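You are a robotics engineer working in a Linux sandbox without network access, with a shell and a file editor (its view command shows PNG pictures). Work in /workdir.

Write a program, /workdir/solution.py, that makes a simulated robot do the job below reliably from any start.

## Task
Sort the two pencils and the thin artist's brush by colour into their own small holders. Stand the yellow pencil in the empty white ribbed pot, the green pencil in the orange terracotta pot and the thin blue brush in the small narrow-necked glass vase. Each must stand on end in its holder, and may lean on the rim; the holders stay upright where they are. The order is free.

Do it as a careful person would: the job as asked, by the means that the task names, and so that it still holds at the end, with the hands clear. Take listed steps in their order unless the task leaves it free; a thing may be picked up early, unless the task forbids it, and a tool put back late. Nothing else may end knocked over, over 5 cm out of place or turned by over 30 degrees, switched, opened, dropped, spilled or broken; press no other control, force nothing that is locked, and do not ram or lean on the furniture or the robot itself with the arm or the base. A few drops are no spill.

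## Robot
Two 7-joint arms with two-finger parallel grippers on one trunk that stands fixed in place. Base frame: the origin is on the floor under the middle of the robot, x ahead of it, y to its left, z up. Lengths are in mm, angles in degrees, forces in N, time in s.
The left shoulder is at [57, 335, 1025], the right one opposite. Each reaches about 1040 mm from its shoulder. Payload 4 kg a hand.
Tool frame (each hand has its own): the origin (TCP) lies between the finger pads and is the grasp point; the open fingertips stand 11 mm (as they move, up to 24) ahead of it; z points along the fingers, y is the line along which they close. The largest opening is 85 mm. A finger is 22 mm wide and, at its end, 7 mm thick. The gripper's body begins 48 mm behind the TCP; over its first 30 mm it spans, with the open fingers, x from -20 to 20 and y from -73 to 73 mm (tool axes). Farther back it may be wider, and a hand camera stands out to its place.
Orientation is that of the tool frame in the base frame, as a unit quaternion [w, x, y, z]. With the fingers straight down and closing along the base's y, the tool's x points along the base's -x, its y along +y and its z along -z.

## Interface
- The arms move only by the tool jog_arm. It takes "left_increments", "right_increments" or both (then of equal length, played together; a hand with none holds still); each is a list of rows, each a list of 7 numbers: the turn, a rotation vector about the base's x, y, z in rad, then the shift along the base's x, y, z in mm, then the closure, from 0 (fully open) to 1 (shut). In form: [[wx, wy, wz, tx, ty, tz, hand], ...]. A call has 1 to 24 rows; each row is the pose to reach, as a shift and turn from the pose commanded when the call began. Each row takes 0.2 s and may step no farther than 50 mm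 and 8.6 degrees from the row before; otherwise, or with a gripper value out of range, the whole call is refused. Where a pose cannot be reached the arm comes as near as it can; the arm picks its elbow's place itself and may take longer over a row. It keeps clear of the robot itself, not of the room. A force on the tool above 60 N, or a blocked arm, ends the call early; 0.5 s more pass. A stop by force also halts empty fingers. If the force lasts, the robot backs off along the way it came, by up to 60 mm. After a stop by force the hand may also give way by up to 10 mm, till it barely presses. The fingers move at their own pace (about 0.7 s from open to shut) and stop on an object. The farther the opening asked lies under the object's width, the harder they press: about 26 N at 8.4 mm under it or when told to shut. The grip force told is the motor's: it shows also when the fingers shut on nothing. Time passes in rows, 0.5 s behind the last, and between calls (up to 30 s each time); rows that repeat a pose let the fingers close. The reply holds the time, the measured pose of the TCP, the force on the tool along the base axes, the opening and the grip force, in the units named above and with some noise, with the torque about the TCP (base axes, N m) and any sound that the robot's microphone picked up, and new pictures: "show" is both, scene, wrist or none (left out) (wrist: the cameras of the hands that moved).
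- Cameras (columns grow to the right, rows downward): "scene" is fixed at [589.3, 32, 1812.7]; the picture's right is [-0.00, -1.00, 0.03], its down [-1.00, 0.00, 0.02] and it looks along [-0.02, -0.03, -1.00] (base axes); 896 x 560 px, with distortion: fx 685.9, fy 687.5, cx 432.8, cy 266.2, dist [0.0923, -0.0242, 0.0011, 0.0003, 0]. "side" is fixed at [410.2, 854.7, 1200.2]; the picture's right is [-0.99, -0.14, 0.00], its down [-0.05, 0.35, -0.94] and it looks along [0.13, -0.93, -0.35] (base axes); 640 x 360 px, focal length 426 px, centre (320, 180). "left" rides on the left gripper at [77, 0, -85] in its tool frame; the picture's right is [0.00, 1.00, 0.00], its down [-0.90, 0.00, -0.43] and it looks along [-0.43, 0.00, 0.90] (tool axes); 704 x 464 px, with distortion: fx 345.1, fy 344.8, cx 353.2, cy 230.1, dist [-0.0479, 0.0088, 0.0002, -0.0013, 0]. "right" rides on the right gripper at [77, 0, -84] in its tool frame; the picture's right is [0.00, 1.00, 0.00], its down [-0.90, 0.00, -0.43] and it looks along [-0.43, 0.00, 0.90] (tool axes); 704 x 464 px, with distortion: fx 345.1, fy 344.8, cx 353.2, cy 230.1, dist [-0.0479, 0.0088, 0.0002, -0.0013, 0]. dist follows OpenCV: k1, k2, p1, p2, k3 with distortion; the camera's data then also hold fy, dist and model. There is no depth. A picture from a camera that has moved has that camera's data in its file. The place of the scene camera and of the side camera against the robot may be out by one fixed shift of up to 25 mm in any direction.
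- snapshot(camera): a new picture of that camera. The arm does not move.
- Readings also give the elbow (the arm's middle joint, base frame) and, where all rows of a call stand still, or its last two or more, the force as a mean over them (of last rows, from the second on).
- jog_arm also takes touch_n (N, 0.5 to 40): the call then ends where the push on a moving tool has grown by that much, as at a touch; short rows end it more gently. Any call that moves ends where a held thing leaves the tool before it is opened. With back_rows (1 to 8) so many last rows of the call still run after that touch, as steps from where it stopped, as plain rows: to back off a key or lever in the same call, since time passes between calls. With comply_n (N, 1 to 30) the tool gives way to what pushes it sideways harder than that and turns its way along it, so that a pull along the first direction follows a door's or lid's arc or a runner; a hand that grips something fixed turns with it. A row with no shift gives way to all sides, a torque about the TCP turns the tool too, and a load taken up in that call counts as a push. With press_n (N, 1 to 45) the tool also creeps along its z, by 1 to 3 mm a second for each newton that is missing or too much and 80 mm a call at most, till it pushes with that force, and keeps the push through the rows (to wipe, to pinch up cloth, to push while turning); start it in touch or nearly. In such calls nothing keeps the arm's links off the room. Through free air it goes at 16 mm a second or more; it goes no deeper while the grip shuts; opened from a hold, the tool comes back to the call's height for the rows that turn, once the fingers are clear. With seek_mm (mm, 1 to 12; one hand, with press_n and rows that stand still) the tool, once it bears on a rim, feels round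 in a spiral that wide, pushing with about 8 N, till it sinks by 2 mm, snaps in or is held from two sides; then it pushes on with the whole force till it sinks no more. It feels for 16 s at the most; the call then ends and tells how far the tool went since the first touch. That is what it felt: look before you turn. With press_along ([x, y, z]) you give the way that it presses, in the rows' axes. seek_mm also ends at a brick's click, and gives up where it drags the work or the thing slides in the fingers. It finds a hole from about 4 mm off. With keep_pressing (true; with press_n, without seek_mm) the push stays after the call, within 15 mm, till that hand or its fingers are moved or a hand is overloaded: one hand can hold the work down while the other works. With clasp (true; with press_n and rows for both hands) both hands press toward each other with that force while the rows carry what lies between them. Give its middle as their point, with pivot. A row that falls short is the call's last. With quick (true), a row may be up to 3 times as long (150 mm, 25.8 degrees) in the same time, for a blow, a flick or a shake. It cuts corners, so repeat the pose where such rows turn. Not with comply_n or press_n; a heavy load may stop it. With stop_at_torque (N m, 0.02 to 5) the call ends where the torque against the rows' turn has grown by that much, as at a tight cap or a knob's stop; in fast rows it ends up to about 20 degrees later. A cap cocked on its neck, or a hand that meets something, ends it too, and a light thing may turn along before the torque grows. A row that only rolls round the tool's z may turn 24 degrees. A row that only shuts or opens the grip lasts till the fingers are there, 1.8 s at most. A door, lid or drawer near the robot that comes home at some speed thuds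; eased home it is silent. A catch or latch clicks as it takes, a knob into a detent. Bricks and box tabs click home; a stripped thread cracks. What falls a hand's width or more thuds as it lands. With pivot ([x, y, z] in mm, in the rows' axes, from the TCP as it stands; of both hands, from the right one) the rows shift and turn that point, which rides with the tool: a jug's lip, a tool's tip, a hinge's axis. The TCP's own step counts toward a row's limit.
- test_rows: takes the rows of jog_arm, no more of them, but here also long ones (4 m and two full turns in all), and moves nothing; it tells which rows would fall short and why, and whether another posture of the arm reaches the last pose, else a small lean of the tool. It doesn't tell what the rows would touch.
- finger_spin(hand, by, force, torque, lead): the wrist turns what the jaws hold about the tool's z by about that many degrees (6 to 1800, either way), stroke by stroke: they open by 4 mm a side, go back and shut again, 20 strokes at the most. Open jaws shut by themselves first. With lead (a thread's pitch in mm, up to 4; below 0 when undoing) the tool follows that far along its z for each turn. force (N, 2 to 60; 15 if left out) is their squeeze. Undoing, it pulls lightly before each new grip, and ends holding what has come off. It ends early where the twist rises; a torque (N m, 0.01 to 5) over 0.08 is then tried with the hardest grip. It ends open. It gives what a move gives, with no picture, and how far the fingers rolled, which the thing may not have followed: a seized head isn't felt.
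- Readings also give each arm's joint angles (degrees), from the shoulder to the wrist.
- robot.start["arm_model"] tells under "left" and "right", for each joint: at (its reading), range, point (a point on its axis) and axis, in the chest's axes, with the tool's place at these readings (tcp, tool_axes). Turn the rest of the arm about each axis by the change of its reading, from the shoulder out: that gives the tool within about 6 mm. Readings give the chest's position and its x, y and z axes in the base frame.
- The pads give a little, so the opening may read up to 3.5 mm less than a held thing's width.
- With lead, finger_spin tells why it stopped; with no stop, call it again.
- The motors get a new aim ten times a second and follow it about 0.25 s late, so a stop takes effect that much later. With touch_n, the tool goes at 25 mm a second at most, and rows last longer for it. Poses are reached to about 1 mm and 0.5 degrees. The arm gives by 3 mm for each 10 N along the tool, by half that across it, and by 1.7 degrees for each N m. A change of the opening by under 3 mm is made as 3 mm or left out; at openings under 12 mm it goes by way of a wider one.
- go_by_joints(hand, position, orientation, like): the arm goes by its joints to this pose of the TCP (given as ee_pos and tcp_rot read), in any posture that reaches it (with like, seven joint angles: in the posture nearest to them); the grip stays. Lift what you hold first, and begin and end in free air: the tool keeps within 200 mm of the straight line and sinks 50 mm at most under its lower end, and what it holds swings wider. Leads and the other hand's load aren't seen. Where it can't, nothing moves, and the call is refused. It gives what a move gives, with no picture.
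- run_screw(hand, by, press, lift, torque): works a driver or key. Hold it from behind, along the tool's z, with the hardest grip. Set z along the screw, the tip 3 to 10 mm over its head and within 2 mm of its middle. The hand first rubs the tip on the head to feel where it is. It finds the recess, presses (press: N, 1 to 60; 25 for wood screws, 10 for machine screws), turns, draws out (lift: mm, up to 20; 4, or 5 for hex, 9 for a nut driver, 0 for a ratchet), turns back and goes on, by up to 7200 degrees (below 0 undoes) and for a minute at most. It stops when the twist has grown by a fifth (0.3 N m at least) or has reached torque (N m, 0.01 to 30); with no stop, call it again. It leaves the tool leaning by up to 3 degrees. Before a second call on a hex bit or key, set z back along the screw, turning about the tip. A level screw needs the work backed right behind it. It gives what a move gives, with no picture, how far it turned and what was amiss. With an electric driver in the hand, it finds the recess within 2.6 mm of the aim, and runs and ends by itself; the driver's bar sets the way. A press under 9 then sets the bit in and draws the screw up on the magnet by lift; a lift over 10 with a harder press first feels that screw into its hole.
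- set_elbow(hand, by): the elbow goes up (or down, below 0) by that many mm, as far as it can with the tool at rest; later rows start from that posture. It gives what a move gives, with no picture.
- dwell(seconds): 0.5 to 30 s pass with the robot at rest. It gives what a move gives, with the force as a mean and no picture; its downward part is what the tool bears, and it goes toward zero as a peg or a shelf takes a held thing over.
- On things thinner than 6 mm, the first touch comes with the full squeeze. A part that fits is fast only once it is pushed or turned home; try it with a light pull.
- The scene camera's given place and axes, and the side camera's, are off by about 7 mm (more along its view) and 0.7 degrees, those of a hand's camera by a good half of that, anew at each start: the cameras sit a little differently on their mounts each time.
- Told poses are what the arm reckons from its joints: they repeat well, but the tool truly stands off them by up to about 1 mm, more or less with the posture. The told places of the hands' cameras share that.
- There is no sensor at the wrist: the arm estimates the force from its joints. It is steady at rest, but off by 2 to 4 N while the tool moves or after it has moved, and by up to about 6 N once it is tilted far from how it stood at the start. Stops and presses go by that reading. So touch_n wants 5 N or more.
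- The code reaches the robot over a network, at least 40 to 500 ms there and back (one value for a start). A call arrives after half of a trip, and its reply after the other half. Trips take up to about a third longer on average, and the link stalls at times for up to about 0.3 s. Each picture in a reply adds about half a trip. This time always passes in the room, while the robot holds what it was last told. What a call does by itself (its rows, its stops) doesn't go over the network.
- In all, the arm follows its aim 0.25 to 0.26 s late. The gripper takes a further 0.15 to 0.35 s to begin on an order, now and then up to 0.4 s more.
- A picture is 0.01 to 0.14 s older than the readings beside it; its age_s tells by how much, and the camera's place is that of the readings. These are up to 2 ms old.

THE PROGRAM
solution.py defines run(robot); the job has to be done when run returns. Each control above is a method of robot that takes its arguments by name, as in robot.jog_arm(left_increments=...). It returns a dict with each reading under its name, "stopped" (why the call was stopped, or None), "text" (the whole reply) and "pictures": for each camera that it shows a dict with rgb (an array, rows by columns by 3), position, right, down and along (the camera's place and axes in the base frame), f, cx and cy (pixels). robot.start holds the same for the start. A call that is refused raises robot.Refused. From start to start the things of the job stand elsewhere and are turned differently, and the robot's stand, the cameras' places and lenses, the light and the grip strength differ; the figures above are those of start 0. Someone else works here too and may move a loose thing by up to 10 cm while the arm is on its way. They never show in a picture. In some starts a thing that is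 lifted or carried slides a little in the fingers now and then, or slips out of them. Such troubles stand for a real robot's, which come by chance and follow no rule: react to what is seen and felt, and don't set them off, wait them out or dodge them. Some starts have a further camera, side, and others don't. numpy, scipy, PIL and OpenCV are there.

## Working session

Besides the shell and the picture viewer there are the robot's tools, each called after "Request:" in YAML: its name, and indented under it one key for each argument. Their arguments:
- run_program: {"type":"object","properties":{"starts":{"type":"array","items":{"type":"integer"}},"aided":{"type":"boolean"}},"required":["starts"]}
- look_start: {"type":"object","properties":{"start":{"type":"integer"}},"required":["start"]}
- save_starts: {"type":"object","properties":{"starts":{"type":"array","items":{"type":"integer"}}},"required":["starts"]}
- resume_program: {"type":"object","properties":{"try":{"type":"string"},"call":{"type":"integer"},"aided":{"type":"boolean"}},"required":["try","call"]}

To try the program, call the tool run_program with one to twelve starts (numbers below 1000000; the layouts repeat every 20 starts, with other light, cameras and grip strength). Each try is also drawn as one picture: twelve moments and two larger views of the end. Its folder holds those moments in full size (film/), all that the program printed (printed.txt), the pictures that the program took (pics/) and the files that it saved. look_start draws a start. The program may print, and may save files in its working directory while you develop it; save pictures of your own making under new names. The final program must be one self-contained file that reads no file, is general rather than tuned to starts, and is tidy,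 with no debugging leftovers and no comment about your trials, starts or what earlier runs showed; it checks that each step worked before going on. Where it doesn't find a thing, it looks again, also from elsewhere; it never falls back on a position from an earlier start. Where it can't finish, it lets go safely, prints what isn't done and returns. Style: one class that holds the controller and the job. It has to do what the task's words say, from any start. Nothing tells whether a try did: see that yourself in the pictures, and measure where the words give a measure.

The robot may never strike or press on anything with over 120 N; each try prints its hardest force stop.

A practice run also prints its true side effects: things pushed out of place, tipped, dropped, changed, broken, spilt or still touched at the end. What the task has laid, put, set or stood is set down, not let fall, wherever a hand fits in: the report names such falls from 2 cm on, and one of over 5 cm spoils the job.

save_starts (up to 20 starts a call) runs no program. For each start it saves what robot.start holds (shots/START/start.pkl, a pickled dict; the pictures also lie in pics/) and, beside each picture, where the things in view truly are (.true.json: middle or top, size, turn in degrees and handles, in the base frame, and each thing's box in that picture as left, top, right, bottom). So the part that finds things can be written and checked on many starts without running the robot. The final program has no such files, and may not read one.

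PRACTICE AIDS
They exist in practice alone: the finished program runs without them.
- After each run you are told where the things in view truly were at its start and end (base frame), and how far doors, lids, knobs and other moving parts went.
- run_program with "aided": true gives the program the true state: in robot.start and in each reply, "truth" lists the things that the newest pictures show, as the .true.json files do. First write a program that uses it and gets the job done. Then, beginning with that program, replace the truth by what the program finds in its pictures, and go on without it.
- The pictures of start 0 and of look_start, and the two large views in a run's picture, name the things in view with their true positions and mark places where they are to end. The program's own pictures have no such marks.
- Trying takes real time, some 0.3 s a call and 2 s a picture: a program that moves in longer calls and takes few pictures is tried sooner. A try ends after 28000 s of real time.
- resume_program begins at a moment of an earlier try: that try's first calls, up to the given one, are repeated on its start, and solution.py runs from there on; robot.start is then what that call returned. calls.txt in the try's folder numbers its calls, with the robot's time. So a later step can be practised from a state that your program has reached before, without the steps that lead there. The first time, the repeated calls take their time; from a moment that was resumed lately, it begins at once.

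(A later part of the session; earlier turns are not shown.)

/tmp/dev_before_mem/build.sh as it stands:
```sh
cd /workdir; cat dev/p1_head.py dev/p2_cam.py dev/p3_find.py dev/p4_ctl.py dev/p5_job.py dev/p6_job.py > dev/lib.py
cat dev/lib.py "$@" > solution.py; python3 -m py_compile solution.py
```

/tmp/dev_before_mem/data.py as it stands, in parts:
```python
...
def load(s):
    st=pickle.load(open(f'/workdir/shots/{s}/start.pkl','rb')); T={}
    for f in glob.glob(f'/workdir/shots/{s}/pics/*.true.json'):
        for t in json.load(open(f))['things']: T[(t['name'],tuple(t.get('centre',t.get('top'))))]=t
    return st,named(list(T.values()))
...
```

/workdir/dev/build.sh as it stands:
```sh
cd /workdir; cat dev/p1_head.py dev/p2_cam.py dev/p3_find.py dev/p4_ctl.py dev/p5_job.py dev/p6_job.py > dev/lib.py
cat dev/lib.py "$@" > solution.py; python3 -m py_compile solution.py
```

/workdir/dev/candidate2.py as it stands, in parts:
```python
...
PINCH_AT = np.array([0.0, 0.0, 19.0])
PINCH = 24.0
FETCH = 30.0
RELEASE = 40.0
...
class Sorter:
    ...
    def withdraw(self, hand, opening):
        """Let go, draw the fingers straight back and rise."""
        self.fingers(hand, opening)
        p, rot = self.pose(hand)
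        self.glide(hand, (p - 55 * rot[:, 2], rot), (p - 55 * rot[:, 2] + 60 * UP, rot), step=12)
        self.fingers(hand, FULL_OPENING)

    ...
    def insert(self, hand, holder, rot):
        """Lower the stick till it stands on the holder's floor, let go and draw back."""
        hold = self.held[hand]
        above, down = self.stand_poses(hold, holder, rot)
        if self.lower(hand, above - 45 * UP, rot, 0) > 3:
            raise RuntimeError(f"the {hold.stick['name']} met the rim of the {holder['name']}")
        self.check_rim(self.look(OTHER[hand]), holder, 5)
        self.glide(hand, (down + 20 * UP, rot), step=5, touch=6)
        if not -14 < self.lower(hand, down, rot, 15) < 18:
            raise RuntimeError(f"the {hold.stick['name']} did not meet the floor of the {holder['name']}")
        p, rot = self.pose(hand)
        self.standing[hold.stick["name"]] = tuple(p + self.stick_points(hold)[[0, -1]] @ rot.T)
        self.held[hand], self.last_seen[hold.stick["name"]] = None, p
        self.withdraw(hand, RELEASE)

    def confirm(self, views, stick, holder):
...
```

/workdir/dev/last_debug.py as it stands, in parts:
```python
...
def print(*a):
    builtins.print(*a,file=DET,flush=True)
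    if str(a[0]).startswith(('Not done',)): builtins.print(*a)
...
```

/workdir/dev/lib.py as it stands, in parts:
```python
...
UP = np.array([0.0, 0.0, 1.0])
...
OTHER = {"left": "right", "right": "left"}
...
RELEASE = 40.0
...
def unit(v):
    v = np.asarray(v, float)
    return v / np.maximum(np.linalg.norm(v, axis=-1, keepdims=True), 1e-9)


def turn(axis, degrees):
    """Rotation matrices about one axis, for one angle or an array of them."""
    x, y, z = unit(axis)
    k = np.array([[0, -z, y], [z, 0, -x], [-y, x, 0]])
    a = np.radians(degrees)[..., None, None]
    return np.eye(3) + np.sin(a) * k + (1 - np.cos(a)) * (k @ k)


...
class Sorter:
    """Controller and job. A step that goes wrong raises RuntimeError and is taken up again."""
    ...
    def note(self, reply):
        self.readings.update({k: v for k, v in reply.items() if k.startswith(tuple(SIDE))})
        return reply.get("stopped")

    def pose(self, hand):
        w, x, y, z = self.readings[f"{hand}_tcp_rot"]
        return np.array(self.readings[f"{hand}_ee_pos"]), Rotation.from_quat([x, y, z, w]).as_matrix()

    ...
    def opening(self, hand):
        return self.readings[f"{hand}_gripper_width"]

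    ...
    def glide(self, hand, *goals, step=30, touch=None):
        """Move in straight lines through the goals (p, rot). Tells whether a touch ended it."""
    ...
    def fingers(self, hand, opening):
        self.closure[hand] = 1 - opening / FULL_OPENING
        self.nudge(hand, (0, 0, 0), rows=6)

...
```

```bash
cd /workdir && cat > dev/probe2.py <<'EOF'

import pickle
np.set_printoptions(suppress=True,linewidth=200,precision=1)
def run(robot):
    st=pickle.load(open('/workdir/shots/9/start.pkl','rb')); keep=robot.start
    class R: start=st; Refused=robot.Refused
    s=Sorter(R); s.robot=robot; s.note(keep); s.note(robot.dwell(seconds=0.5))
    h='left' if s.opening('left')<20 else 'right'; s.closure[h]=1.0
    def shot(tag):
        r=robot.snapshot(camera=OTHER[h]); cv2.imwrite(f'p_{tag}.png',r['pictures'][OTHER[h]]['rgb'][...,::-1])
        T=r['truth']; near=lambda names: np.array(min((t['centre'] for t in T if t['name'] in names),key=lambda c:np.linalg.norm(c-s.pose(h)[0])))
        mid,pot=near(('pencil',)),near(('ribbed pot','terracotta pot'))
        print(tag,s.opening(h),s.pose(h)[0],s.readings[h+'_force'],mid,round(np.linalg.norm((mid-pot)[:2]),1))
        return mid,pot
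    mid,pot=shot('0')
    p,rot=s.pose(h); out=unit((mid-pot)*(1,1,0))
    T=turn(np.cross(UP,out),3.0)
    p2=mid+T@(p-mid)
    s.glide(h,(p+5*UP,rot),(p2+5*UP,T@rot),(p2+0.5*UP,T@rot),step=2.5); shot('t')
    s.fingers(h,13); shot('a')
    s.fingers(h,RELEASE); shot('1')
EOF
sh dev/build.sh dev/probe2.py
```

```text
(no output)
```

Request:
resume_program:
  try: "032_start317"
  call: 96
  aided: true

```text
start 317: the program ran to its end; ended at 242 s after 8 calls; force stops 0; side effects: none; picture: runs/042_start317/film.png
truly, at the start (base frame, mm): pencil middle [393.0, 116.0, 764.0], turned -5.0 degrees; ribbed pot middle [709.0, 50.0, 807.0], turned 90.0 degrees; pencil middle [450.0, -3.0, 764.0], turned 155.0 degrees; spare pot top [847.0, -38.0, 767.0], turned -94.0 degrees; art brush middle [492.0, -216.0, 765.0], turned -95.0 degrees; bud vase top [428.0, -145.0, 772.0], turned -84.0 degrees; bud vase middle [428.0, -145.0, 835.0], turned -84.0 degrees; rubber stamp middle [625.0, -370.0, 799.0], turned -90.0 degrees; small moss ball middle [645.0, 285.0, 850.0], turned -90.0 degrees; moss crumb middle [614.0, 203.0, 763.0], turned -22.0 degrees; moss crumb middle [632.0, 153.0, 764.0], turned -59.0 degrees; ink pad middle [715.0, -295.0, 766.0], turned -81.0 degrees; moss crumb middle [640.0, 215.0, 764.0], turned 2.0 degrees; grey pot middle [645.0, 285.0, 791.0], turned -90.0 degrees; moss crumb middle [670.0, 194.0, 764.0], turned -75.0 degrees; moss crumb middle [692.0, 229.0, 764.0], turned 8.0 degrees
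truly, at the end (base frame, mm): pencil middle [748.0, 29.0, 851.0], turned -18.0 degrees; ribbed pot middle [709.0, 50.0, 807.0], turned 90.0 degrees; pencil middle [864.0, -19.0, 832.0], turned 69.0 degrees; spare pot top [847.0, -38.0, 767.0], turned -94.0 degrees; art brush middle [492.0, -216.0, 765.0], turned -95.0 degrees; terracotta pot middle [847.0, -38.0, 809.0], turned -94.0 degrees; ammonite label card middle [800.0, -165.0, 760.0], turned -101.0 degrees; small moss ball middle [645.0, 285.0, 850.0], turned -90.0 degrees; moss crumb middle [670.0, 194.0, 764.0], turned -75.0 degrees; moss crumb middle [692.0, 229.0, 764.0], turned 8.0 degrees; moss crumb middle [632.0, 153.0, 764.0], turned -59.0 degrees; moss crumb middle [640.0, 215.0, 764.0], turned 2.0 degrees; desk lamp middle [1031.0, 140.0, 988.0], turned -90.0 degrees; moss crumb middle [614.0, 203.0, 763.0], turned -22.0 degrees; grey pot middle [645.0, 285.0, 791.0], turned -90.0 degrees; fossils drawer middle [1125.0, -95.0, 874.0], slid to 0.0 (shut 0.0, open 150.0)
truly, parts that move: fossils drawer slides from 0 (shut) to 150 (open) mm: 0 at the start, 0 to 0 on the way, 0 at the end
0 7.1 [862.2 -10.  907.4] [8.3, 1.5, -1.3] [869.   1. 852.] 44.8
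t 7.1 [863.6  -7.5 907.7] [7.9, 1.9, -1.0] [869.   1. 852.] 44.8
a 13.3 [863.5  -7.4 907.7] [7.8, 1.9, -0.9] [864. -19. 832.] 25.5
1 40.0 [863.5  -7.4 907.7] [7.9, 1.9, -1.0] [864. -19. 832.] 25.5
```

Request:
resume_program:
  try: "031_start314"
  call: 125
  aided: true

```text
start 314: the program ran to its end; ended at 293 s after 8 calls; force stops 0; side effects: none; picture: runs/043_start314/film.png
truly, at the start (base frame, mm): pencil middle [563.0, 99.0, 764.0], turned 115.0 degrees; ribbed pot middle [790.0, 61.0, 807.0], turned -17.0 degrees; pencil middle [463.0, -5.0, 764.0], turned 62.0 degrees; spare pot top [948.0, -33.0, 767.0], turned -88.0 degrees; art brush middle [608.0, -130.0, 765.0], turned 83.0 degrees; bud vase top [503.0, -208.0, 772.0], turned 68.0 degrees; bud vase middle [503.0, -208.0, 835.0], turned 68.0 degrees
truly, at the end (base frame, mm): pencil middle [834.0, 50.0, 851.0], turned -8.0 degrees; ribbed pot middle [790.0, 61.0, 807.0], turned -17.0 degrees; pencil middle [967.0, -48.0, 832.0], turned -30.0 degrees; spare pot top [948.0, -33.0, 767.0], turned -87.0 degrees; art brush middle [608.0, -130.0, 765.0], turned 83.0 degrees; bud vase top [503.0, -208.0, 772.0], turned 68.0 degrees; terracotta pot middle [948.0, -33.0, 809.0], turned -87.0 degrees; ammonite label card middle [900.0, -165.0, 760.0], turned -101.0 degrees; small moss ball middle [745.0, 285.0, 850.0], turned -90.0 degrees; fossils drawer middle [1225.0, -95.0, 874.0], slid to 0.0 (shut 0.0, open 150.0); ink pad lid middle [890.0, -283.0, 775.0], turned to 172.0 degrees (shut 0.0, open 172.0); moss crumb middle [770.0, 194.0, 764.0], turned -75.0 degrees; labels drawer middle [1225.0, -95.0, 797.0], slid to 0.0 (shut 0.0, open 150.0); moss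 crumb middle [732.0, 153.0, 764.0], turned -59.0 degrees; moss crumb middle [740.0, 215.0, 764.0], turned 2.0 degrees; grey pot middle [745.0, 285.0, 791.0], turned -90.0 degrees
truly, parts that move: fossils drawer slides from 0 (shut) to 150 (open) mm: 0 at the start, 0 to 0 on the way, 0 at the end; ink pad lid turns from 0 (shut) to 172 (open) degrees: 172 at the start, 172 to 172 on the way, 172 at the end; labels drawer slides from 0 (shut) to 150 (open) mm: 0 at the start, 0 to 0 on the way, 0 at the end
0 6.4 [973.  -68.8 907.2] [1.9, -1.2, 0.4] [986. -59. 852.] 46.0
t 6.4 [976.3 -71.  907.7] [1.2, 0.0, 1.3] [987. -60. 853.] 47.4
a 12.8 [976.2 -70.9 907.9] [1.2, 0.1, 1.6] [967. -48. 832.] 24.2
1 40.0 [976.2 -70.9 907.9] [1.1, -0.2, 1.6] [967. -48. 832.] 24.2
```

```bash
cd /workdir && python3 - <<'EOF'
s=open('/workdir/dev/probe2.py').read()
i=s.index("    T=turn(np.cross")
s=s[:i]+"""    axis=turn(np.cross(UP,out),10.4)@UP
    goals=[(mid+turn(axis,a)@(p-mid)+z*UP,turn(axis,a)@rot) for a,z in ((0,3),(20,3),(40,3),(60,3),(60,0.3))]
    s.glide(h,*goals,step=15); shot('t')
    s.fingers(h,13); shot('a')
    s.fingers(h,RELEASE); shot('1')
    s.note(robot.dwell(seconds=3)); shot('2')
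"""
open('/workdir/dev/probe2.py','w').write(s)
EOF
sh dev/build.sh dev/probe2.py
```

```text
(no output)
```

Request:
resume_program:
  try: "032_start317"
  call: 96
  aided: true

```text
start 317: the program crashed; ended at 235 s after 3 calls; force stops 0; side effects: pencil is still touched; picture: runs/044_start317/film.png
truly, at the start (base frame, mm): pencil middle [393.0, 116.0, 764.0], turned -5.0 degrees; ribbed pot middle [709.0, 50.0, 807.0], turned 90.0 degrees; pencil middle [450.0, -3.0, 764.0], turned 155.0 degrees; spare pot top [847.0, -38.0, 767.0], turned -94.0 degrees; art brush middle [492.0, -216.0, 765.0], turned -95.0 degrees; bud vase top [428.0, -145.0, 772.0], turned -84.0 degrees; bud vase middle [428.0, -145.0, 835.0], turned -84.0 degrees; rubber stamp middle [625.0, -370.0, 799.0], turned -90.0 degrees; small moss ball middle [645.0, 285.0, 850.0], turned -90.0 degrees; moss crumb middle [614.0, 203.0, 763.0], turned -22.0 degrees; moss crumb middle [632.0, 153.0, 764.0], turned -59.0 degrees; ink pad middle [715.0, -295.0, 766.0], turned -81.0 degrees; moss crumb middle [640.0, 215.0, 764.0], turned 2.0 degrees; grey pot middle [645.0, 285.0, 791.0], turned -90.0 degrees; moss crumb middle [670.0, 194.0, 764.0], turned -75.0 degrees; moss crumb middle [692.0, 229.0, 764.0], turned 8.0 degrees
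truly, at the end (base frame, mm): pencil middle [748.0, 29.0, 851.0], turned -18.0 degrees; ribbed pot middle [709.0, 50.0, 807.0], turned 90.0 degrees; pencil middle [867.0, 1.0, 854.0], turned 67.0 degrees; spare pot top [847.0, -38.0, 767.0], turned -94.0 degrees; art brush middle [492.0, -216.0, 765.0], turned -95.0 degrees; terracotta pot middle [847.0, -38.0, 809.0], turned -94.0 degrees; ammonite label card middle [800.0, -165.0, 760.0], turned -101.0 degrees; small moss ball middle [645.0, 285.0, 850.0], turned -90.0 degrees; moss crumb middle [670.0, 194.0, 764.0], turned -75.0 degrees; moss crumb middle [692.0, 229.0, 764.0], turned 8.0 degrees; moss crumb middle [632.0, 153.0, 764.0], turned -59.0 degrees; moss crumb middle [640.0, 215.0, 764.0], turned 2.0 degrees; desk lamp middle [1031.0, 140.0, 988.0], turned -90.0 degrees; moss crumb middle [614.0, 203.0, 763.0], turned -22.0 degrees; grey pot middle [645.0, 285.0, 791.0], turned -90.0 degrees; fossils drawer middle [1125.0, -95.0, 874.0], slid to 0.0 (shut 0.0, open 150.0)
truly, parts that move: fossils drawer slides from 0 (shut) to 150 (open) mm: 0 at the start, 0 to 0 on the way, 0 at the end
0 7.1 [862.2 -10.  907.4] [8.3, 1.5, -1.3] [869.   1. 852.] 44.8
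Traceback (most recent call last):
  File "solution.py", line 1547, in run
    s.glide(h,*goals,step=15); shot('t')
    ~~~~~~~^^^^^^^^^^^^^^^^^^
  File "solution.py", line 813, in glide
    raise RuntimeError(f"the {hand} hand fell short of its goal")
RuntimeError: the right hand fell short of its goal
```

```bash
cd /workdir && python3 - <<'EOF'
def sub(f,a,b):
    s=open(f).read(); assert s.count(a)==1,(f,a,s.count(a)); open(f,'w').write(s.replace(a,b))
sub('dev/p1_head.py','PINCH = 24.0\n','LOOSE = 13.0\nPINCH = 24.0\n')
sub('dev/p6_job.py','''None, p
        self.withdraw(hand, RELEASE)''','''None, p
        self.fingers(hand, LOOSE)  # The stick settles while the fingers still fence it in.
        self.withdraw(hand, RELEASE)''')
EOF
sh dev/build.sh && python3 dev/lint.py solution.py; cp solution.py dev/candidate3.py; diff dev/candidate2.py solution.py
```

```text
unused def __init__
29a30
> LOOSE = 13.0
1447a1449
>         self.fingers(hand, LOOSE)  # The stick settles while the fingers still fence it in.
```

Request:
run_program:
  starts: [600,601,604,605,606,607,609,611,622,628,633,636]

```text
start 600: the program ran to its end; ended at 315 s after 138 calls; force stops 0; side effects: none; picture: runs/045_start600/film.png
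truly, at the start (base frame, mm): pencil middle [583.0, 273.0, 764.0], turned 102.0 degrees; ribbed pot middle [775.0, 104.0, 807.0], turned -91.0 degrees; pencil middle [584.0, 39.0, 764.0], turned -55.0 degrees; spare pot top [789.0, -54.0, 767.0], turned 173.0 degrees; art brush middle [580.0, -80.0, 765.0], turned 0.0 degrees; bud vase top [457.0, -224.0, 772.0], turned -62.0 degrees; bud vase middle [457.0, -224.0, 835.0], turned -62.0 degrees; small moss ball middle [745.0, 335.0, 850.0], turned -90.0 degrees; moss crumb middle [714.0, 253.0, 763.0], turned -22.0 degrees
truly, at the end (base frame, mm): pencil middle [815.0, 83.0, 851.0], turned -22.0 degrees; ribbed pot middle [775.0, 104.0, 807.0], turned -91.0 degrees; pencil middle [831.0, -79.0, 852.0], turned -16.0 degrees; spare pot top [789.0, -54.0, 767.0], turned 173.0 degrees; art brush middle [456.0, -225.0, 885.0], turned 112.0 degrees; bud vase top [457.0, -224.0, 772.0], turned -62.0 degrees; hand vacuum power button middle [766.0, 533.0, 912.0], slid to -0.0 (shut 0.0, open 2.0)
truly, parts that move: hand vacuum power button slides from 0 (shut) to 2 (open) mm: -0 at the start, -0 to -0 on the way, -0 at the end; ink pad lid turns from 0 (shut) to 172 (open) degrees: 172 at the start, 172 to 172 on the way, 172 at the end; specimen scale tare button slides from 0 (shut) to 2 (open) mm: -0 at the start, -0 to -0 on the way, -0 at the end; fossils drawer slides from 0 (shut) to 150 (open) mm: 0 at the start, 0 to 0 on the way, 0 at the end

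start 601: the program ran to its end; ended at 377 s after 171 calls; force stops 0; side effects: none; picture: runs/045_start601/film.png
truly, at the start (base frame, mm): pencil middle [580.0, 167.0, 764.0], turned 161.0 degrees; ribbed pot middle [795.0, 122.0, 807.0], turned -18.0 degrees; pencil middle [459.0, 49.0, 764.0], turned 55.0 degrees; spare pot top [707.0, -51.0, 767.0], turned -100.0 degrees; art brush middle [510.0, -186.0, 765.0], turned -56.0 degrees; bud vase top [656.0, -224.0, 772.0], turned 85.0 degrees; bud vase middle [656.0, -224.0, 835.0], turned 85.0 degrees; rubber stamp middle [675.0, -320.0, 799.0], turned -90.0 degrees; small moss ball middle [695.0, 335.0, 850.0], turned -90.0 degrees; terracotta pot middle [707.0, -51.0, 809.0], turned -100.0 degrees; moss crumb middle [664.0, 253.0, 763.0], turned -22.0 degrees
truly, at the end (base frame, mm): pencil middle [818.0, 161.0, 851.0], turned 65.0 degrees; ribbed pot middle [795.0, 122.0, 807.0], turned -18.0 degrees; pencil middle [751.0, -34.0, 852.0], turned 19.0 degrees; spare pot top [707.0, -51.0, 767.0], turned -100.0 degrees; art brush middle [656.0, -223.0, 885.0], turned 18.0 degrees; bud vase top [656.0, -224.0, 772.0], turned 85.0 degrees; hand vacuum power button middle [716.0, 533.0, 912.0], slid to -0.0 (shut 0.0, open 2.0)
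truly, parts that move: hand vacuum power button slides from 0 (shut) to 2 (open) mm: -0 at the start, -0 to -0 on the way, -0 at the end; specimen scale tare button slides from 0 (shut) to 2 (open) mm: -0 at the start, -0 to -0 on the way, -0 at the end; ink pad lid turns from 0 (shut) to 172 (open) degrees: 172 at the start, 172 to 172 on the way, 172 at the end
Trying again: the blue brush has slipped out of the fingers.

start 604: the program ran to its end; ended at 346 s after 140 calls; force stops 0; side effects: none; picture: runs/045_start604/film.png
truly, at the start (base frame, mm): pencil middle [441.0, 178.0, 764.0], turned 44.0 degrees; ribbed pot middle [730.0, 48.0, 807.0], turned 88.0 degrees; pencil middle [490.0, 19.0, 764.0], turned 153.0 degrees; spare pot top [730.0, -100.0, 767.0], turned -90.0 degrees; art brush middle [492.0, -176.0, 765.0], turned 126.0 degrees; bud vase top [455.0, -372.0, 772.0], turned 47.0 degrees; bud vase middle [455.0, -372.0, 835.0], turned 47.0 degrees
truly, at the end (base frame, mm): pencil middle [768.0, 23.0, 852.0], turned -20.0 degrees; ribbed pot middle [730.0, 48.0, 807.0], turned 88.0 degrees; pencil middle [777.0, -88.0, 852.0], turned 30.0 degrees; spare pot top [730.0, -100.0, 767.0], turned -90.0 degrees; art brush middle [454.0, -372.0, 885.0], turned 100.0 degrees; bud vase top [455.0, -372.0, 772.0], turned 47.0 degrees; bud vase middle [455.0, -372.0, 835.0], turned 47.0 degrees; hand vacuum power button middle [716.0, 483.0, 912.0], slid to -0.0 (shut 0.0, open 2.0)
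truly, parts that move: hand vacuum power button slides from 0 (shut) to 2 (open) mm: -0 at the start, -0 to -0 on the way, -0 at the end; ink pad lid turns from 0 (shut) to 172 (open) degrees: 172 at the start, 172 to 172 on the way, 172 at the end; specimen scale tare button slides from 0 (shut) to 2 (open) mm: -0 at the start, -0 to -0 on the way, -0 at the end

start 605: the program ran to its end; ended at 359 s after 151 calls; force stops 0; side effects: none; picture: runs/045_start605/film.png
truly, at the start (base frame, mm): pencil middle [550.0, 318.0, 764.0], turned 123.0 degrees; ribbed pot middle [797.0, 159.0, 807.0], turned -29.0 degrees; pencil middle [431.0, 125.0, 764.0], turned -79.0 degrees; spare pot top [734.0, -13.0, 767.0], turned -9.0 degrees; art brush middle [378.0, -20.0, 765.0], turned 92.0 degrees; bud vase top [579.0, -124.0, 772.0], turned 117.0 degrees; bud vase middle [579.0, -124.0, 835.0], turned 117.0 degrees; small moss ball middle [695.0, 385.0, 850.0], turned -90.0 degrees; rubber stamp middle [675.0, -270.0, 799.0], turned -90.0 degrees; moss crumb middle [664.0, 303.0, 763.0], turned -22.0 degrees
truly, at the end (base frame, mm): pencil middle [841.0, 149.0, 851.0], turned -7.0 degrees; ribbed pot middle [797.0, 159.0, 807.0], turned -29.0 degrees; pencil middle [773.0, 14.0, 851.0], turned 27.0 degrees; spare pot top [734.0, -13.0, 767.0], turned -9.0 degrees; art brush middle [578.0, -123.0, 885.0], turned -3.0 degrees; bud vase top [579.0, -124.0, 772.0], turned 117.0 degrees; hand vacuum power button middle [716.0, 583.0, 912.0], slid to -0.0 (shut 0.0, open 2.0); small moss ball middle [695.0, 385.0, 850.0], turned -90.0 degrees
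truly, parts that move: hand vacuum power button slides from 0 (shut) to 2 (open) mm: -0 at the start, -0 to -0 on the way, -0 at the end; specimen scale tare button slides from 0 (shut) to 2 (open) mm: -0 at the start, -0 to -0 on the way, -0 at the end; ink pad lid turns from 0 (shut) to 172 (open) degrees: 172 at the start, 172 to 172 on the way, 172 at the end; fossils drawer slides from 0 (shut) to 150 (open) mm: 0 at the start, 0 to 0 on the way, 0 at the end

start 606: the program ran to its end; ended at 504 s after 200 calls; force stops 0; side effects: none; picture: runs/045_start606/film.png
truly, at the start (base frame, mm): pencil middle [565.0, 241.0, 764.0], turned 178.0 degrees; ribbed pot middle [747.0, 105.0, 807.0], turned 59.0 degrees; pencil middle [418.0, 99.0, 764.0], turned -114.0 degrees; spare pot top [730.0, -50.0, 767.0], turned -90.0 degrees; art brush middle [475.0, -79.0, 765.0], turned 15.0 degrees; bud vase top [521.0, -345.0, 772.0], turned -68.0 degrees; bud vase middle [521.0, -345.0, 835.0], turned -68.0 degrees; small moss ball middle [695.0, 335.0, 850.0], turned -90.0 degrees; moss crumb middle [664.0, 253.0, 763.0], turned -22.0 degrees; moss crumb middle [682.0, 203.0, 764.0], turned -59.0 degrees; rubber stamp middle [675.0, -320.0, 799.0], turned -90.0 degrees; moss crumb middle [690.0, 265.0, 764.0], turned 2.0 degrees; grey pot middle [695.0, 335.0, 791.0], turned -90.0 degrees; moss crumb middle [720.0, 244.0, 764.0], turned -75.0 degrees; terracotta pot middle [730.0, -50.0, 809.0], turned -90.0 degrees
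truly, at the end (base frame, mm): pencil middle [761.0, 147.0, 851.0], turned 79.0 degrees; ribbed pot middle [747.0, 105.0, 807.0], turned 59.0 degrees; pencil middle [769.0, -23.0, 852.0], turned 39.0 degrees; spare pot top [730.0, -50.0, 767.0], turned -90.0 degrees; art brush middle [515.0, -348.0, 885.0], turned 45.0 degrees; bud vase top [515.0, -349.0, 772.0], turned -63.0 degrees; hand vacuum power button middle [716.0, 533.0, 912.0], slid to -0.0 (shut 0.0, open 2.0); bud vase middle [515.0, -349.0, 835.0], turned -63.0 degrees
truly, parts that move: hand vacuum power button slides from 0 (shut) to 2 (open) mm: -0 at the start, -0 to -0 on the way, -0 at the end; specimen scale tare button slides from 0 (shut) to 2 (open) mm: -0 at the start, -0 to -0 on the way, -0 at the end; ink pad lid turns from 0 (shut) to 172 (open) degrees: 172 at the start, 172 to 172 on the way, 172 at the end

start 607: the program ran to its end; ended at 309 s after 138 calls; force stops 0; side effects: none; picture: runs/045_start607/film.png
truly, at the start (base frame, mm): pencil middle [563.0, 165.0, 764.0], turned -43.0 degrees; ribbed pot middle [810.0, 130.0, 807.0], turned -90.0 degrees; pencil middle [495.0, 54.0, 764.0], turned -6.0 degrees; spare pot top [709.0, -70.0, 767.0], turned 110.0 degrees; art brush middle [493.0, -70.0, 765.0], turned -35.0 degrees; bud vase top [409.0, -259.0, 772.0], turned -2.0 degrees; bud vase middle [409.0, -259.0, 835.0], turned -2.0 degrees; small moss ball middle [695.0, 335.0, 850.0], turned -90.0 degrees; moss crumb middle [664.0, 253.0, 763.0], turned -22.0 degrees; moss crumb middle [682.0, 203.0, 764.0], turned -59.0 degrees; moss crumb middle [690.0, 265.0, 764.0], turned 2.0 degrees; grey pot middle [695.0, 335.0, 791.0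], turned -90.0 degrees; moss crumb middle [720.0, 244.0, 764.0], turned -75.0 degrees
truly, at the end (base frame, mm): pencil middle [855.0, 121.0, 851.0], turned 9.0 degrees; ribbed pot middle [810.0, 130.0, 807.0], turned -90.0 degrees; pencil middle [753.0, -53.0, 852.0], turned 25.0 degrees; spare pot top [709.0, -70.0, 767.0], turned 110.0 degrees; art brush middle [410.0, -260.0, 885.0], turned 73.0 degrees; bud vase top [409.0, -259.0, 772.0], turned -2.0 degrees; hand vacuum power button middle [716.0, 533.0, 912.0], slid to -0.0 (shut 0.0, open 2.0); bud vase middle [409.0, -259.0, 835.0], turned -2.0 degrees
truly, parts that move: hand vacuum power button slides from 0 (shut) to 2 (open) mm: -0 at the start, -0 to -0 on the way, -0 at the end; specimen scale tare button slides from 0 (shut) to 2 (open) mm: -0 at the start, -0 to -0 on the way, -0 at the end; ink pad lid turns from 0 (shut) to 172 (open) degrees: 172 at the start, 172 to 172 on the way, 172 at the end; fossils drawer slides from 0 (shut) to 150 (open) mm: 0 at the start, 0 to 0 on the way, 0 at the end

start 609: the program ran to its end; ended at 377 s after 155 calls; force stops 0; side effects: none; picture: runs/045_start609/film.png
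truly, at the start (base frame, mm): pencil middle [575.0, 160.0, 764.0], turned 116.0 degrees; ribbed pot middle [965.0, -18.0, 807.0], turned 8.0 degrees; pencil middle [547.0, -18.0, 764.0], turned -180.0 degrees; spare pot top [778.0, 137.0, 767.0], turned -111.0 degrees; art brush middle [541.0, -200.0, 765.0], turned 110.0 degrees; bud vase top [688.0, -15.0, 772.0], turned 74.0 degrees; small moss ball middle [695.0, 335.0, 850.0], turned -90.0 degrees
truly, at the end (base frame, mm): pencil middle [978.0, -62.0, 851.0], turned -75.0 degrees; ribbed pot middle [966.0, -19.0, 807.0], turned 7.0 degrees; pencil middle [820.0, 115.0, 851.0], turned -17.0 degrees; spare pot top [778.0, 137.0, 767.0], turned -111.0 degrees; art brush middle [688.0, -15.0, 885.0], turned 25.0 degrees; bud vase top [688.0, -15.0, 772.0], turned 74.0 degrees; hand vacuum power button middle [716.0, 533.0, 912.0], slid to -0.0 (shut 0.0, open 2.0)
truly, parts that move: hand vacuum power button slides from 0 (shut) to 2 (open) mm: -0 at the start, -0 to -0 on the way, -0 at the end; specimen scale tare button slides from 0 (shut) to 2 (open) mm: -0 at the start, -0 to -0 on the way, -0 at the end; fossils drawer slides from 0 (shut) to 150 (open) mm: 0 at the start, 0 to 0 on the way, 0 at the end; ink pad lid turns from 0 (shut) to 172 (open) degrees: 172 at the start, 172 to 172 on the way, 172 at the end; labels drawer slides from 0 (shut) to 150 (open) mm: 0 at the start, 0 to 0 on the way, 0 at the end; shells drawer slides from 0 (shut) to 150 (open) mm: 0 at the start, 0 to 0 on the way, 0 at the end; keys drawer slides from 0 (shut) to 150 (open) mm: 0 at the start, 0 to 0 on the way, 0 at the end
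Trying again: the green pencil has slipped out of the fingers.

start 611: the program ran to its end; ended at 487 s after 188 calls; force stops 0; side effects: none; picture: runs/045_start611/film.png
truly, at the start (base frame, mm): pencil middle [547.0, 199.0, 764.0], turned 169.0 degrees; ribbed pot middle [785.0, 151.0, 807.0], turned 81.0 degrees; pencil middle [506.0, 33.0, 764.0], turned 119.0 degrees; spare pot top [723.0, -18.0, 767.0], turned -178.0 degrees; art brush middle [547.0, -118.0, 765.0], turned -7.0 degrees; bud vase top [484.0, -275.0, 772.0], turned 152.0 degrees; bud vase middle [484.0, -275.0, 835.0], turned 152.0 degrees; small moss ball middle [695.0, 335.0, 850.0], turned -90.0 degrees; moss crumb middle [682.0, 203.0, 764.0], turned -59.0 degrees; moss crumb middle [664.0, 253.0, 763.0], turned -22.0 degrees; rubber stamp middle [675.0, -320.0, 799.0], turned -90.0 degrees
truly, at the end (base frame, mm): pencil middle [810.0, 190.0, 852.0], turned 68.0 degrees; ribbed pot middle [785.0, 151.0, 807.0], turned 81.0 degrees; pencil middle [767.0, 1.0, 852.0], turned 23.0 degrees; spare pot top [723.0, -18.0, 767.0], turned -178.0 degrees; art brush middle [483.0, -276.0, 885.0], turned 110.0 degrees; bud vase top [484.0, -275.0, 772.0], turned 152.0 degrees; hand vacuum power button middle [716.0, 533.0, 912.0], slid to -0.0 (shut 0.0, open 2.0); bud vase middle [484.0, -275.0, 835.0], turned 152.0 degrees
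truly, parts that move: hand vacuum power button slides from 0 (shut) to 2 (open) mm: -0 at the start, -0 to -0 on the way, -0 at the end; specimen scale tare button slides from 0 (shut) to 2 (open) mm: -0 at the start, -0 to -0 on the way, -0 at the end; ink pad lid turns from 0 (shut) to 172 (open) degrees: 172 at the start, 172 to 172 on the way, 172 at the end
Trying again: the yellow pencil is not where it was seen.
Trying again: the green pencil has slipped out of the fingers.
Trying again: the green pencil has slipped out of the fingers.

start 622: the program ran to its end; ended at 294 s after 136 calls; force stops 0; side effects: none; picture: runs/045_start622/film.png
truly, at the start (base frame, mm): pencil middle [641.0, 99.0, 764.0], turned -119.0 degrees; ribbed pot middle [846.0, 71.0, 807.0], turned -91.0 degrees; pencil middle [486.0, -14.0, 764.0], turned 112.0 degrees; spare pot top [680.0, -94.0, 767.0], turned -57.0 degrees; art brush middle [538.0, -224.0, 765.0], turned 95.0 degrees; bud vase top [635.0, -254.0, 772.0], turned 108.0 degrees; bud vase middle [635.0, -254.0, 835.0], turned 108.0 degrees; terracotta pot middle [680.0, -94.0, 809.0], turned -57.0 degrees; rubber stamp middle [725.0, -370.0, 799.0], turned -90.0 degrees; small moss ball middle [745.0, 285.0, 850.0], turned -90.0 degrees
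truly, at the end (base frame, mm): pencil middle [891.0, 61.0, 852.0], turned -12.0 degrees; ribbed pot middle [846.0, 71.0, 807.0], turned -91.0 degrees; pencil middle [725.0, -78.0, 851.0], turned 33.0 degrees; spare pot top [680.0, -94.0, 767.0], turned -57.0 degrees; art brush middle [635.0, -255.0, 884.0], turned -48.0 degrees; bud vase top [635.0, -254.0, 772.0], turned 108.0 degrees; hand vacuum power button middle [766.0, 483.0, 912.0], slid to -0.0 (shut 0.0, open 2.0)
truly, parts that move: hand vacuum power button slides from 0 (shut) to 2 (open) mm: -0 at the start, -0 to -0 on the way, -0 at the end; ink pad lid turns from 0 (shut) to 172 (open) degrees: 172 at the start, 172 to 172 on the way, 172 at the end; specimen scale tare button slides from 0 (shut) to 2 (open) mm: -0 at the start, -0 to -0 on the way, -0 at the end

start 628: the program ran to its end; ended at 419 s after 166 calls; force stops 0; side effects: none; picture: runs/045_start628/film.png
truly, at the start (base frame, mm): pencil middle [467.0, 185.0, 764.0], turned 42.0 degrees; ribbed pot middle [719.0, 35.0, 807.0], turned 87.0 degrees; pencil middle [458.0, -3.0, 764.0], turned -108.0 degrees; spare pot top [680.0, -100.0, 767.0], turned -90.0 degrees; art brush middle [570.0, -184.0, 765.0], turned 98.0 degrees; bud vase top [519.0, -469.0, 772.0], turned -50.0 degrees; small moss ball middle [645.0, 285.0, 850.0], turned -90.0 degrees; moss crumb middle [632.0, 153.0, 764.0], turned -59.0 degrees; moss crumb middle [614.0, 203.0, 763.0], turned -22.0 degrees; moss crumb middle [640.0, 215.0, 764.0], turned 2.0 degrees; bud vase middle [519.0, -469.0, 835.0], turned -50.0 degrees; grey pot middle [645.0, 285.0, 791.0], turned -90.0 degrees; moss crumb middle [670.0, 194.0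, 764.0], turned -75.0 degrees; rubber stamp middle [625.0, -370.0, 799.0], turned -90.0 degrees; terracotta pot middle [680.0, -100.0, 809.0], turned -90.0 degrees; moss crumb middle [692.0, 229.0, 764.0], turned 8.0 degrees
truly, at the end (base frame, mm): pencil middle [758.0, 59.0, 851.0], turned 34.0 degrees; ribbed pot middle [719.0, 35.0, 807.0], turned 87.0 degrees; pencil middle [698.0, -115.0, 831.0], turned -35.0 degrees; spare pot top [680.0, -100.0, 767.0], turned -90.0 degrees; art brush middle [519.0, -470.0, 885.0], turned 4.0 degrees; bud vase top [519.0, -469.0, 772.0], turned -50.0 degrees; hand vacuum power button middle [666.0, 483.0, 912.0], slid to -0.0 (shut 0.0, open 2.0); bud vase middle [519.0, -469.0, 835.0], turned -50.0 degrees; hand vacuum middle [660.0, 563.0, 836.0], turned -86.0 degrees; small moss ball middle [645.0, 285.0, 850.0], turned -90.0 degrees
truly, parts that move: hand vacuum power button slides from 0 (shut) to 2 (open) mm: -0 at the start, -0 to -0 on the way, -0 at the end; ink pad lid turns from 0 (shut) to 172 (open) degrees: 172 at the start, 172 to 172 on the way, 172 at the end; specimen scale tare button slides from 0 (shut) to 2 (open) mm: -0 at the start, -0 to -0 on the way, -0 at the end

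start 633: the program ran to its end; ended at 476 s after 209 calls; force stops 0; side effects: none; picture: runs/045_start633/film.png
truly, at the start (base frame, mm): pencil middle [539.0, 146.0, 764.0], turned -109.0 degrees; ribbed pot middle [819.0, 111.0, 807.0], turned -172.0 degrees; pencil middle [469.0, -33.0, 764.0], turned -177.0 degrees; spare pot top [665.0, 70.0, 767.0], turned -84.0 degrees; art brush middle [563.0, -106.0, 765.0], turned 167.0 degrees; bud vase top [580.0, -342.0, 772.0], turned -175.0 degrees; bud vase middle [580.0, -342.0, 835.0], turned -175.0 degrees; terracotta pot middle [665.0, 70.0, 809.0], turned -84.0 degrees; small moss ball middle [695.0, 335.0, 850.0], turned -90.0 degrees; rubber stamp middle [675.0, -320.0, 799.0], turned -90.0 degrees; moss crumb middle [664.0, 253.0, 763.0], turned -22.0 degrees; moss crumb middle [682.0, 203.0, 764.0], turned -59.0 degrees; moss crumb middle [690.0, 265.0, 764.0], turned 2.0 degrees; grey pot middle [695.0, 335.0, 791.0], turned -90.0 degrees
truly, at the end (base frame, mm): pencil middle [863.0, 102.0, 851.0], turned -10.0 degrees; ribbed pot middle [819.0, 111.0, 807.0], turned -172.0 degrees; pencil middle [708.0, 52.0, 852.0], turned -22.0 degrees; spare pot top [665.0, 70.0, 767.0], turned -84.0 degrees; art brush middle [579.0, -343.0, 885.0], turned -48.0 degrees; bud vase top [580.0, -342.0, 772.0], turned -175.0 degrees; hand vacuum power button middle [716.0, 533.0, 912.0], slid to -0.0 (shut 0.0, open 2.0); bud vase middle [580.0, -342.0, 835.0], turned -175.0 degrees
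truly, parts that move: hand vacuum power button slides from 0 (shut) to 2 (open) mm: -0 at the start, -0 to -0 on the way, -0 at the end; specimen scale tare button slides from 0 (shut) to 2 (open) mm: -0 at the start, -0 to -0 on the way, -0 at the end; ink pad lid turns from 0 (shut) to 172 (open) degrees: 172 at the start, 172 to 172 on the way, 172 at the end; right table drawer slides from 0 (shut) to 290 (open) mm: 0 at the start, 0 to 0 on the way, 0 at the end; left table drawer slides from 0 (shut) to 290 (open) mm: 0 at the start, 0 to 0 on the way, 0 at the end
Trying again: the green pencil has slipped out of the fingers.
Trying again: the green pencil has slipped out of the fingers.
Trying again: the blue brush has slipped out of the fingers.
Trying again: the blue brush has slipped out of the fingers.

start 636: the program ran to its end; ended at 364 s after 154 calls; force stops 0; side effects: none; picture: runs/045_start636/film.png
truly, at the start (base frame, mm): pencil middle [486.0, 195.0, 764.0], turned 148.0 degrees; ribbed pot middle [818.0, 242.0, 807.0], turned -79.0 degrees; pencil middle [530.0, 100.0, 764.0], turned 0.0 degrees; spare pot top [792.0, 77.0, 767.0], turned -117.0 degrees; art brush middle [450.0, -11.0, 765.0], turned 134.0 degrees; bud vase top [515.0, -207.0, 772.0], turned 123.0 degrees; bud vase middle [515.0, -207.0, 835.0], turned 123.0 degrees; small moss ball middle [695.0, 385.0, 850.0], turned -90.0 degrees; moss crumb middle [664.0, 303.0, 763.0], turned -22.0 degrees; grey pot middle [695.0, 385.0, 791.0], turned -90.0 degrees; moss crumb middle [682.0, 253.0, 764.0], turned -59.0 degrees; moss crumb middle [690.0, 315.0, 764.0], turned 2.0 degrees; rubber stamp middle [675.0, -270.0, 799.0], turned -90.0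 degrees; moss crumb middle [720.0, 294.0, 764.0], turned -75.0 degrees; hand vacuum power button middle [716.0, 583.0, 912.0], slid to -0.0 (shut 0.0, open 2.0); moss crumb middle [742.0, 329.0, 764.0], turned 8.0 degrees
truly, at the end (base frame, mm): pencil middle [861.0, 229.0, 851.0], turned -13.0 degrees; ribbed pot middle [818.0, 242.0, 807.0], turned -79.0 degrees; pencil middle [832.0, 102.0, 851.0], turned 31.0 degrees; spare pot top [792.0, 77.0, 767.0], turned -117.0 degrees; art brush middle [516.0, -207.0, 885.0], turned 94.0 degrees; bud vase top [515.0, -207.0, 772.0], turned 123.0 degrees; hand vacuum power button middle [716.0, 583.0, 912.0], slid to -0.0 (shut 0.0, open 2.0); small moss ball middle [695.0, 385.0, 850.0], turned -90.0 degrees
truly, parts that move: hand vacuum power button slides from 0 (shut) to 2 (open) mm: -0 at the start, -0 to -0 on the way, -0 at the end; specimen scale tare button slides from 0 (shut) to 2 (open) mm: -0 at the start, -0 to -0 on the way, -0 at the end; ink pad lid turns from 0 (shut) to 172 (open) degrees: 172 at the start, 172 to 172 on the way, 172 at the end; fossils drawer slides from 0 (shut) to 150 (open) mm: 0 at the start, 0 to 0 on the way, 0 at the end; shells drawer slides from 0 (shut) to 150 (open) mm: 0 at the start, 0 to 0 on the way, 0 at the end
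Trying again: the green pencil is not where it was seen.
```

```bash
cd /workdir && cat runs/045_start606/printed.txt; awk '{printf "%s:%s:%s ", $1,$2,substr($4,1,2)}' runs/045_start606/calls.txt | fold -w 220; echo; ls runs/045_start606/pics/*.png | xargs -n1 basename | tr '\n' ' '; cat dev/mont.py
```

```text
1:2.5:jo 2:6.3:go 3:6.7:sn 4:11.4:go 5:15.9:go 6:16.2:sn 7:18.1:jo 8:18.4:sn 9:20.0:jo 10:20.3:sn 11:23.7:go 12:26.8:go 13:27.2:sn 14:28.9:jo 15:29.3:sn 16:30.9:jo 17:31.2:sn 18:35.5:go 19:39.5:go 20:39.8:sn 21:43.0:go 2
2:46.1:go 23:46.4:sn 24:51.1:go 25:55.6:go 26:56.0:sn 27:57.8:jo 28:58.1:sn 29:59.9:jo 30:60.2:sn 31:63.6:go 32:67.0:go 33:67.3:sn 34:69.1:jo 35:69.4:sn 36:71.2:jo 37:71.5:sn 38:75.8:go 39:79.8:go 40:80.1:sn 41:80.6:sn 4
2:111.1:sn 43:111.6:sn 44:112.1:sn 45:121.2:go 46:124.9:go 47:125.3:sn 48:128.0:jo 49:128.3:sn 50:129.5:jo 51:132.2:jo 52:134.7:jo 53:136.1:jo 54:138.3:jo 55:142.2:go 56:145.5:go 57:149.4:go 58:149.7:sn 59:151.4:jo 60:15
1.7:sn 61:155.3:jo 62:155.7:sn 63:158.9:jo 64:162.6:jo 65:165.2:jo 66:167.7:jo 67:170.7:jo 68:173.5:jo 69:177.4:go 70:180.3:go 71:183.0:go 72:183.3:sn 73:183.8:sn 74:184.3:sn 75:192.4:go 76:195.9:go 77:196.3:sn 78:198.9:
jo 79:199.2:sn 80:200.4:jo 81:203.1:jo 82:205.7:jo 83:207.1:jo 84:210.1:jo 85:213.8:go 86:216.8:go 87:219.7:go 88:223.2:go 89:223.5:sn 90:225.2:jo 91:225.5:sn 92:229.2:jo 93:229.5:sn 94:233.0:jo 95:236.7:jo 96:239.1:jo 9
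7:241.7:jo 98:244.7:jo 99:247.6:jo 100:251.3:go 101:255.6:go 102:258.9:go 103:259.2:sn 104:259.7:sn 105:260.2:sn 106:269.2:go 107:269.5:sn 108:273.7:go 109:277.7:go 110:278.0:sn 111:282.2:go 112:287.9:go 113:288.3:sn 114
:291.0:go 115:294.0:go 116:296.9:go 117:297.2:sn 118:300.3:go 119:303.1:go 120:309.2:go 121:312.2:go 122:312.5:sn 123:315.8:go 124:318.6:go 125:321.3:go 126:321.6:sn 127:324.3:go 128:331.8:go 129:335.6:go 130:339.4:go 13
1:339.8:sn 132:342.4:jo 133:342.7:sn 134:343.9:jo 135:346.3:jo 136:348.9:jo 137:350.4:jo 138:352.6:jo 139:356.8:go 140:360.3:go 141:362.0:go 142:364.9:go 143:365.2:sn 144:371.1:jo 145:372.5:jo 146:372.8:sn 147:374.9:jo 1
48:375.2:sn 149:376.6:jo 150:376.9:sn 151:380.3:jo 152:380.6:sn 153:385.1:jo 154:390.5:jo 155:392.3:jo 156:394.7:jo 157:397.4:jo 158:400.4:jo 159:403.0:jo 160:407.2:go 161:411.3:go 162:414.2:go 163:414.6:sn 164:415.1:sn 
165:415.6:sn 166:420.7:go 167:424.6:go 168:428.5:go 169:428.8:sn 170:431.4:jo 171:431.8:sn 172:433.0:jo 173:435.6:jo 174:438.2:jo 175:439.6:jo 176:441.8:jo 177:446.7:go 178:451.0:go 179:455.2:go 180:459.7:go 181:463.9:go
 182:464.3:sn 183:465.9:jo 184:466.2:sn 185:467.6:jo 186:468.0:sn 187:471.6:jo 188:471.9:sn 189:477.2:jo 190:480.2:jo 191:482.6:jo 192:485.3:jo 193:488.3:jo 194:490.9:jo 195:495.2:go 196:499.5:go 197:502.1:go 198:502.4:s
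n 199:502.9:sn 200:503.4:sn 
000_left.png 000_right.png 000_scene.png 000_side.png 004_left.png 008_left.png 011_left.png 013_left.png 017_left.png 020_left.png 022_left.png 026_left.png 030_right.png 034_right.png 037_right.png 039_right.png 043_right.png 046_right.png 048_right.png 052_right.png 053_scene.png 054_left.png 056_right.png 057_scene.png 061_right.png 064_right.png 075_left.png 077_left.png 080_left.png 092_left.png 093_right.png 094_scene.png 098_left.png 100_left.png 112_right.png 114_right.png 116_right.png 128_left.png 129_right.png 130_scene.png 132_left.png 136_right.png 139_left.png 144_right.png 150_left.png 154_right.png 160_left.png 162_left.png 173_right.png 177_right.png 179_right.png 181_right.png 183_right.png 196_left.png 197_right.png 198_scene.png 202_right.png 204_right.png 217_left.png 219_left.png 221_left.png 223_left.png 234_left.png 235_right.png 236_scene.png import sys,numpy as np
from PIL import Image
def mont(ims,cols,out,scale=1):
    ims=[Image.open(i).convert('RGB') if isinstance(i,str) else Image.fromarray(i) for i in ims]
    ims=[i.resize((int(i.width*scale),int(i.height*scale)),Image.LANCZOS) for i in ims]
    w=max(i.width for i in ims);h=max(i.height for i in ims)
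    M=Image.new('RGB',(w*cols,h*((len(ims)+cols-1)//cols)))
    for k,i in enumerate(ims): M.paste(i,(k%cols*w,k//cols*h))
    M.save(out)
if __name__=='__main__': mont(sys.argv[4:],int(sys.argv[2]),sys.argv[1],float(sys.argv[3]))
```

View /workdir/runs/045_start606/film.png

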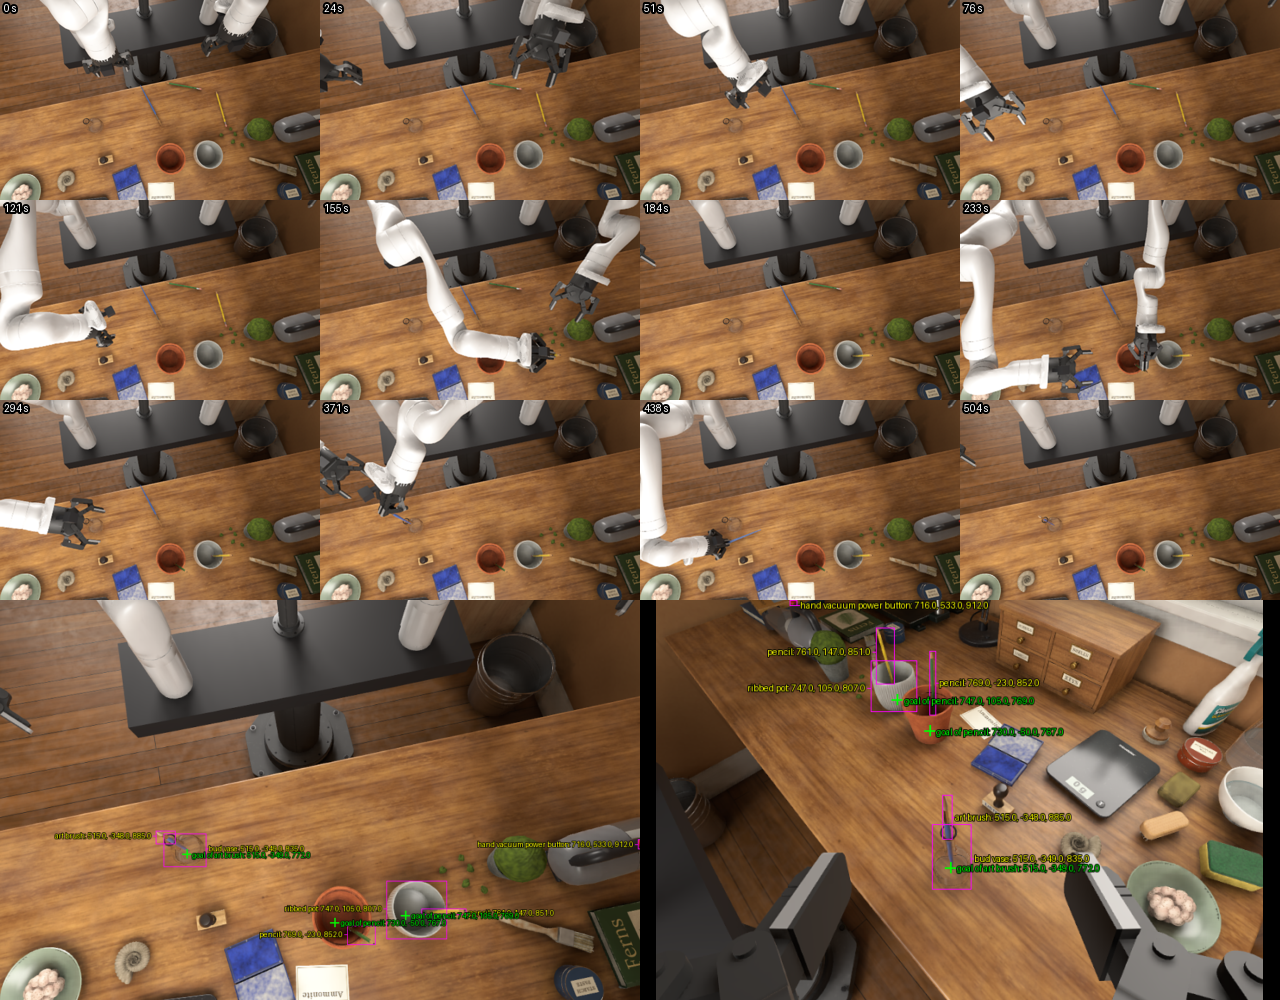

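```bash
cd /workdir/runs/045_start606/pics && python3 /workdir/dev/mont.py /workdir/v.png 3 0.72 160_left.png 162_left.png 173_right.png 177_right.png 179_right.png 181_right.png 183_right.png 196_left.png 197_right.png
```

```text
(no output)
```

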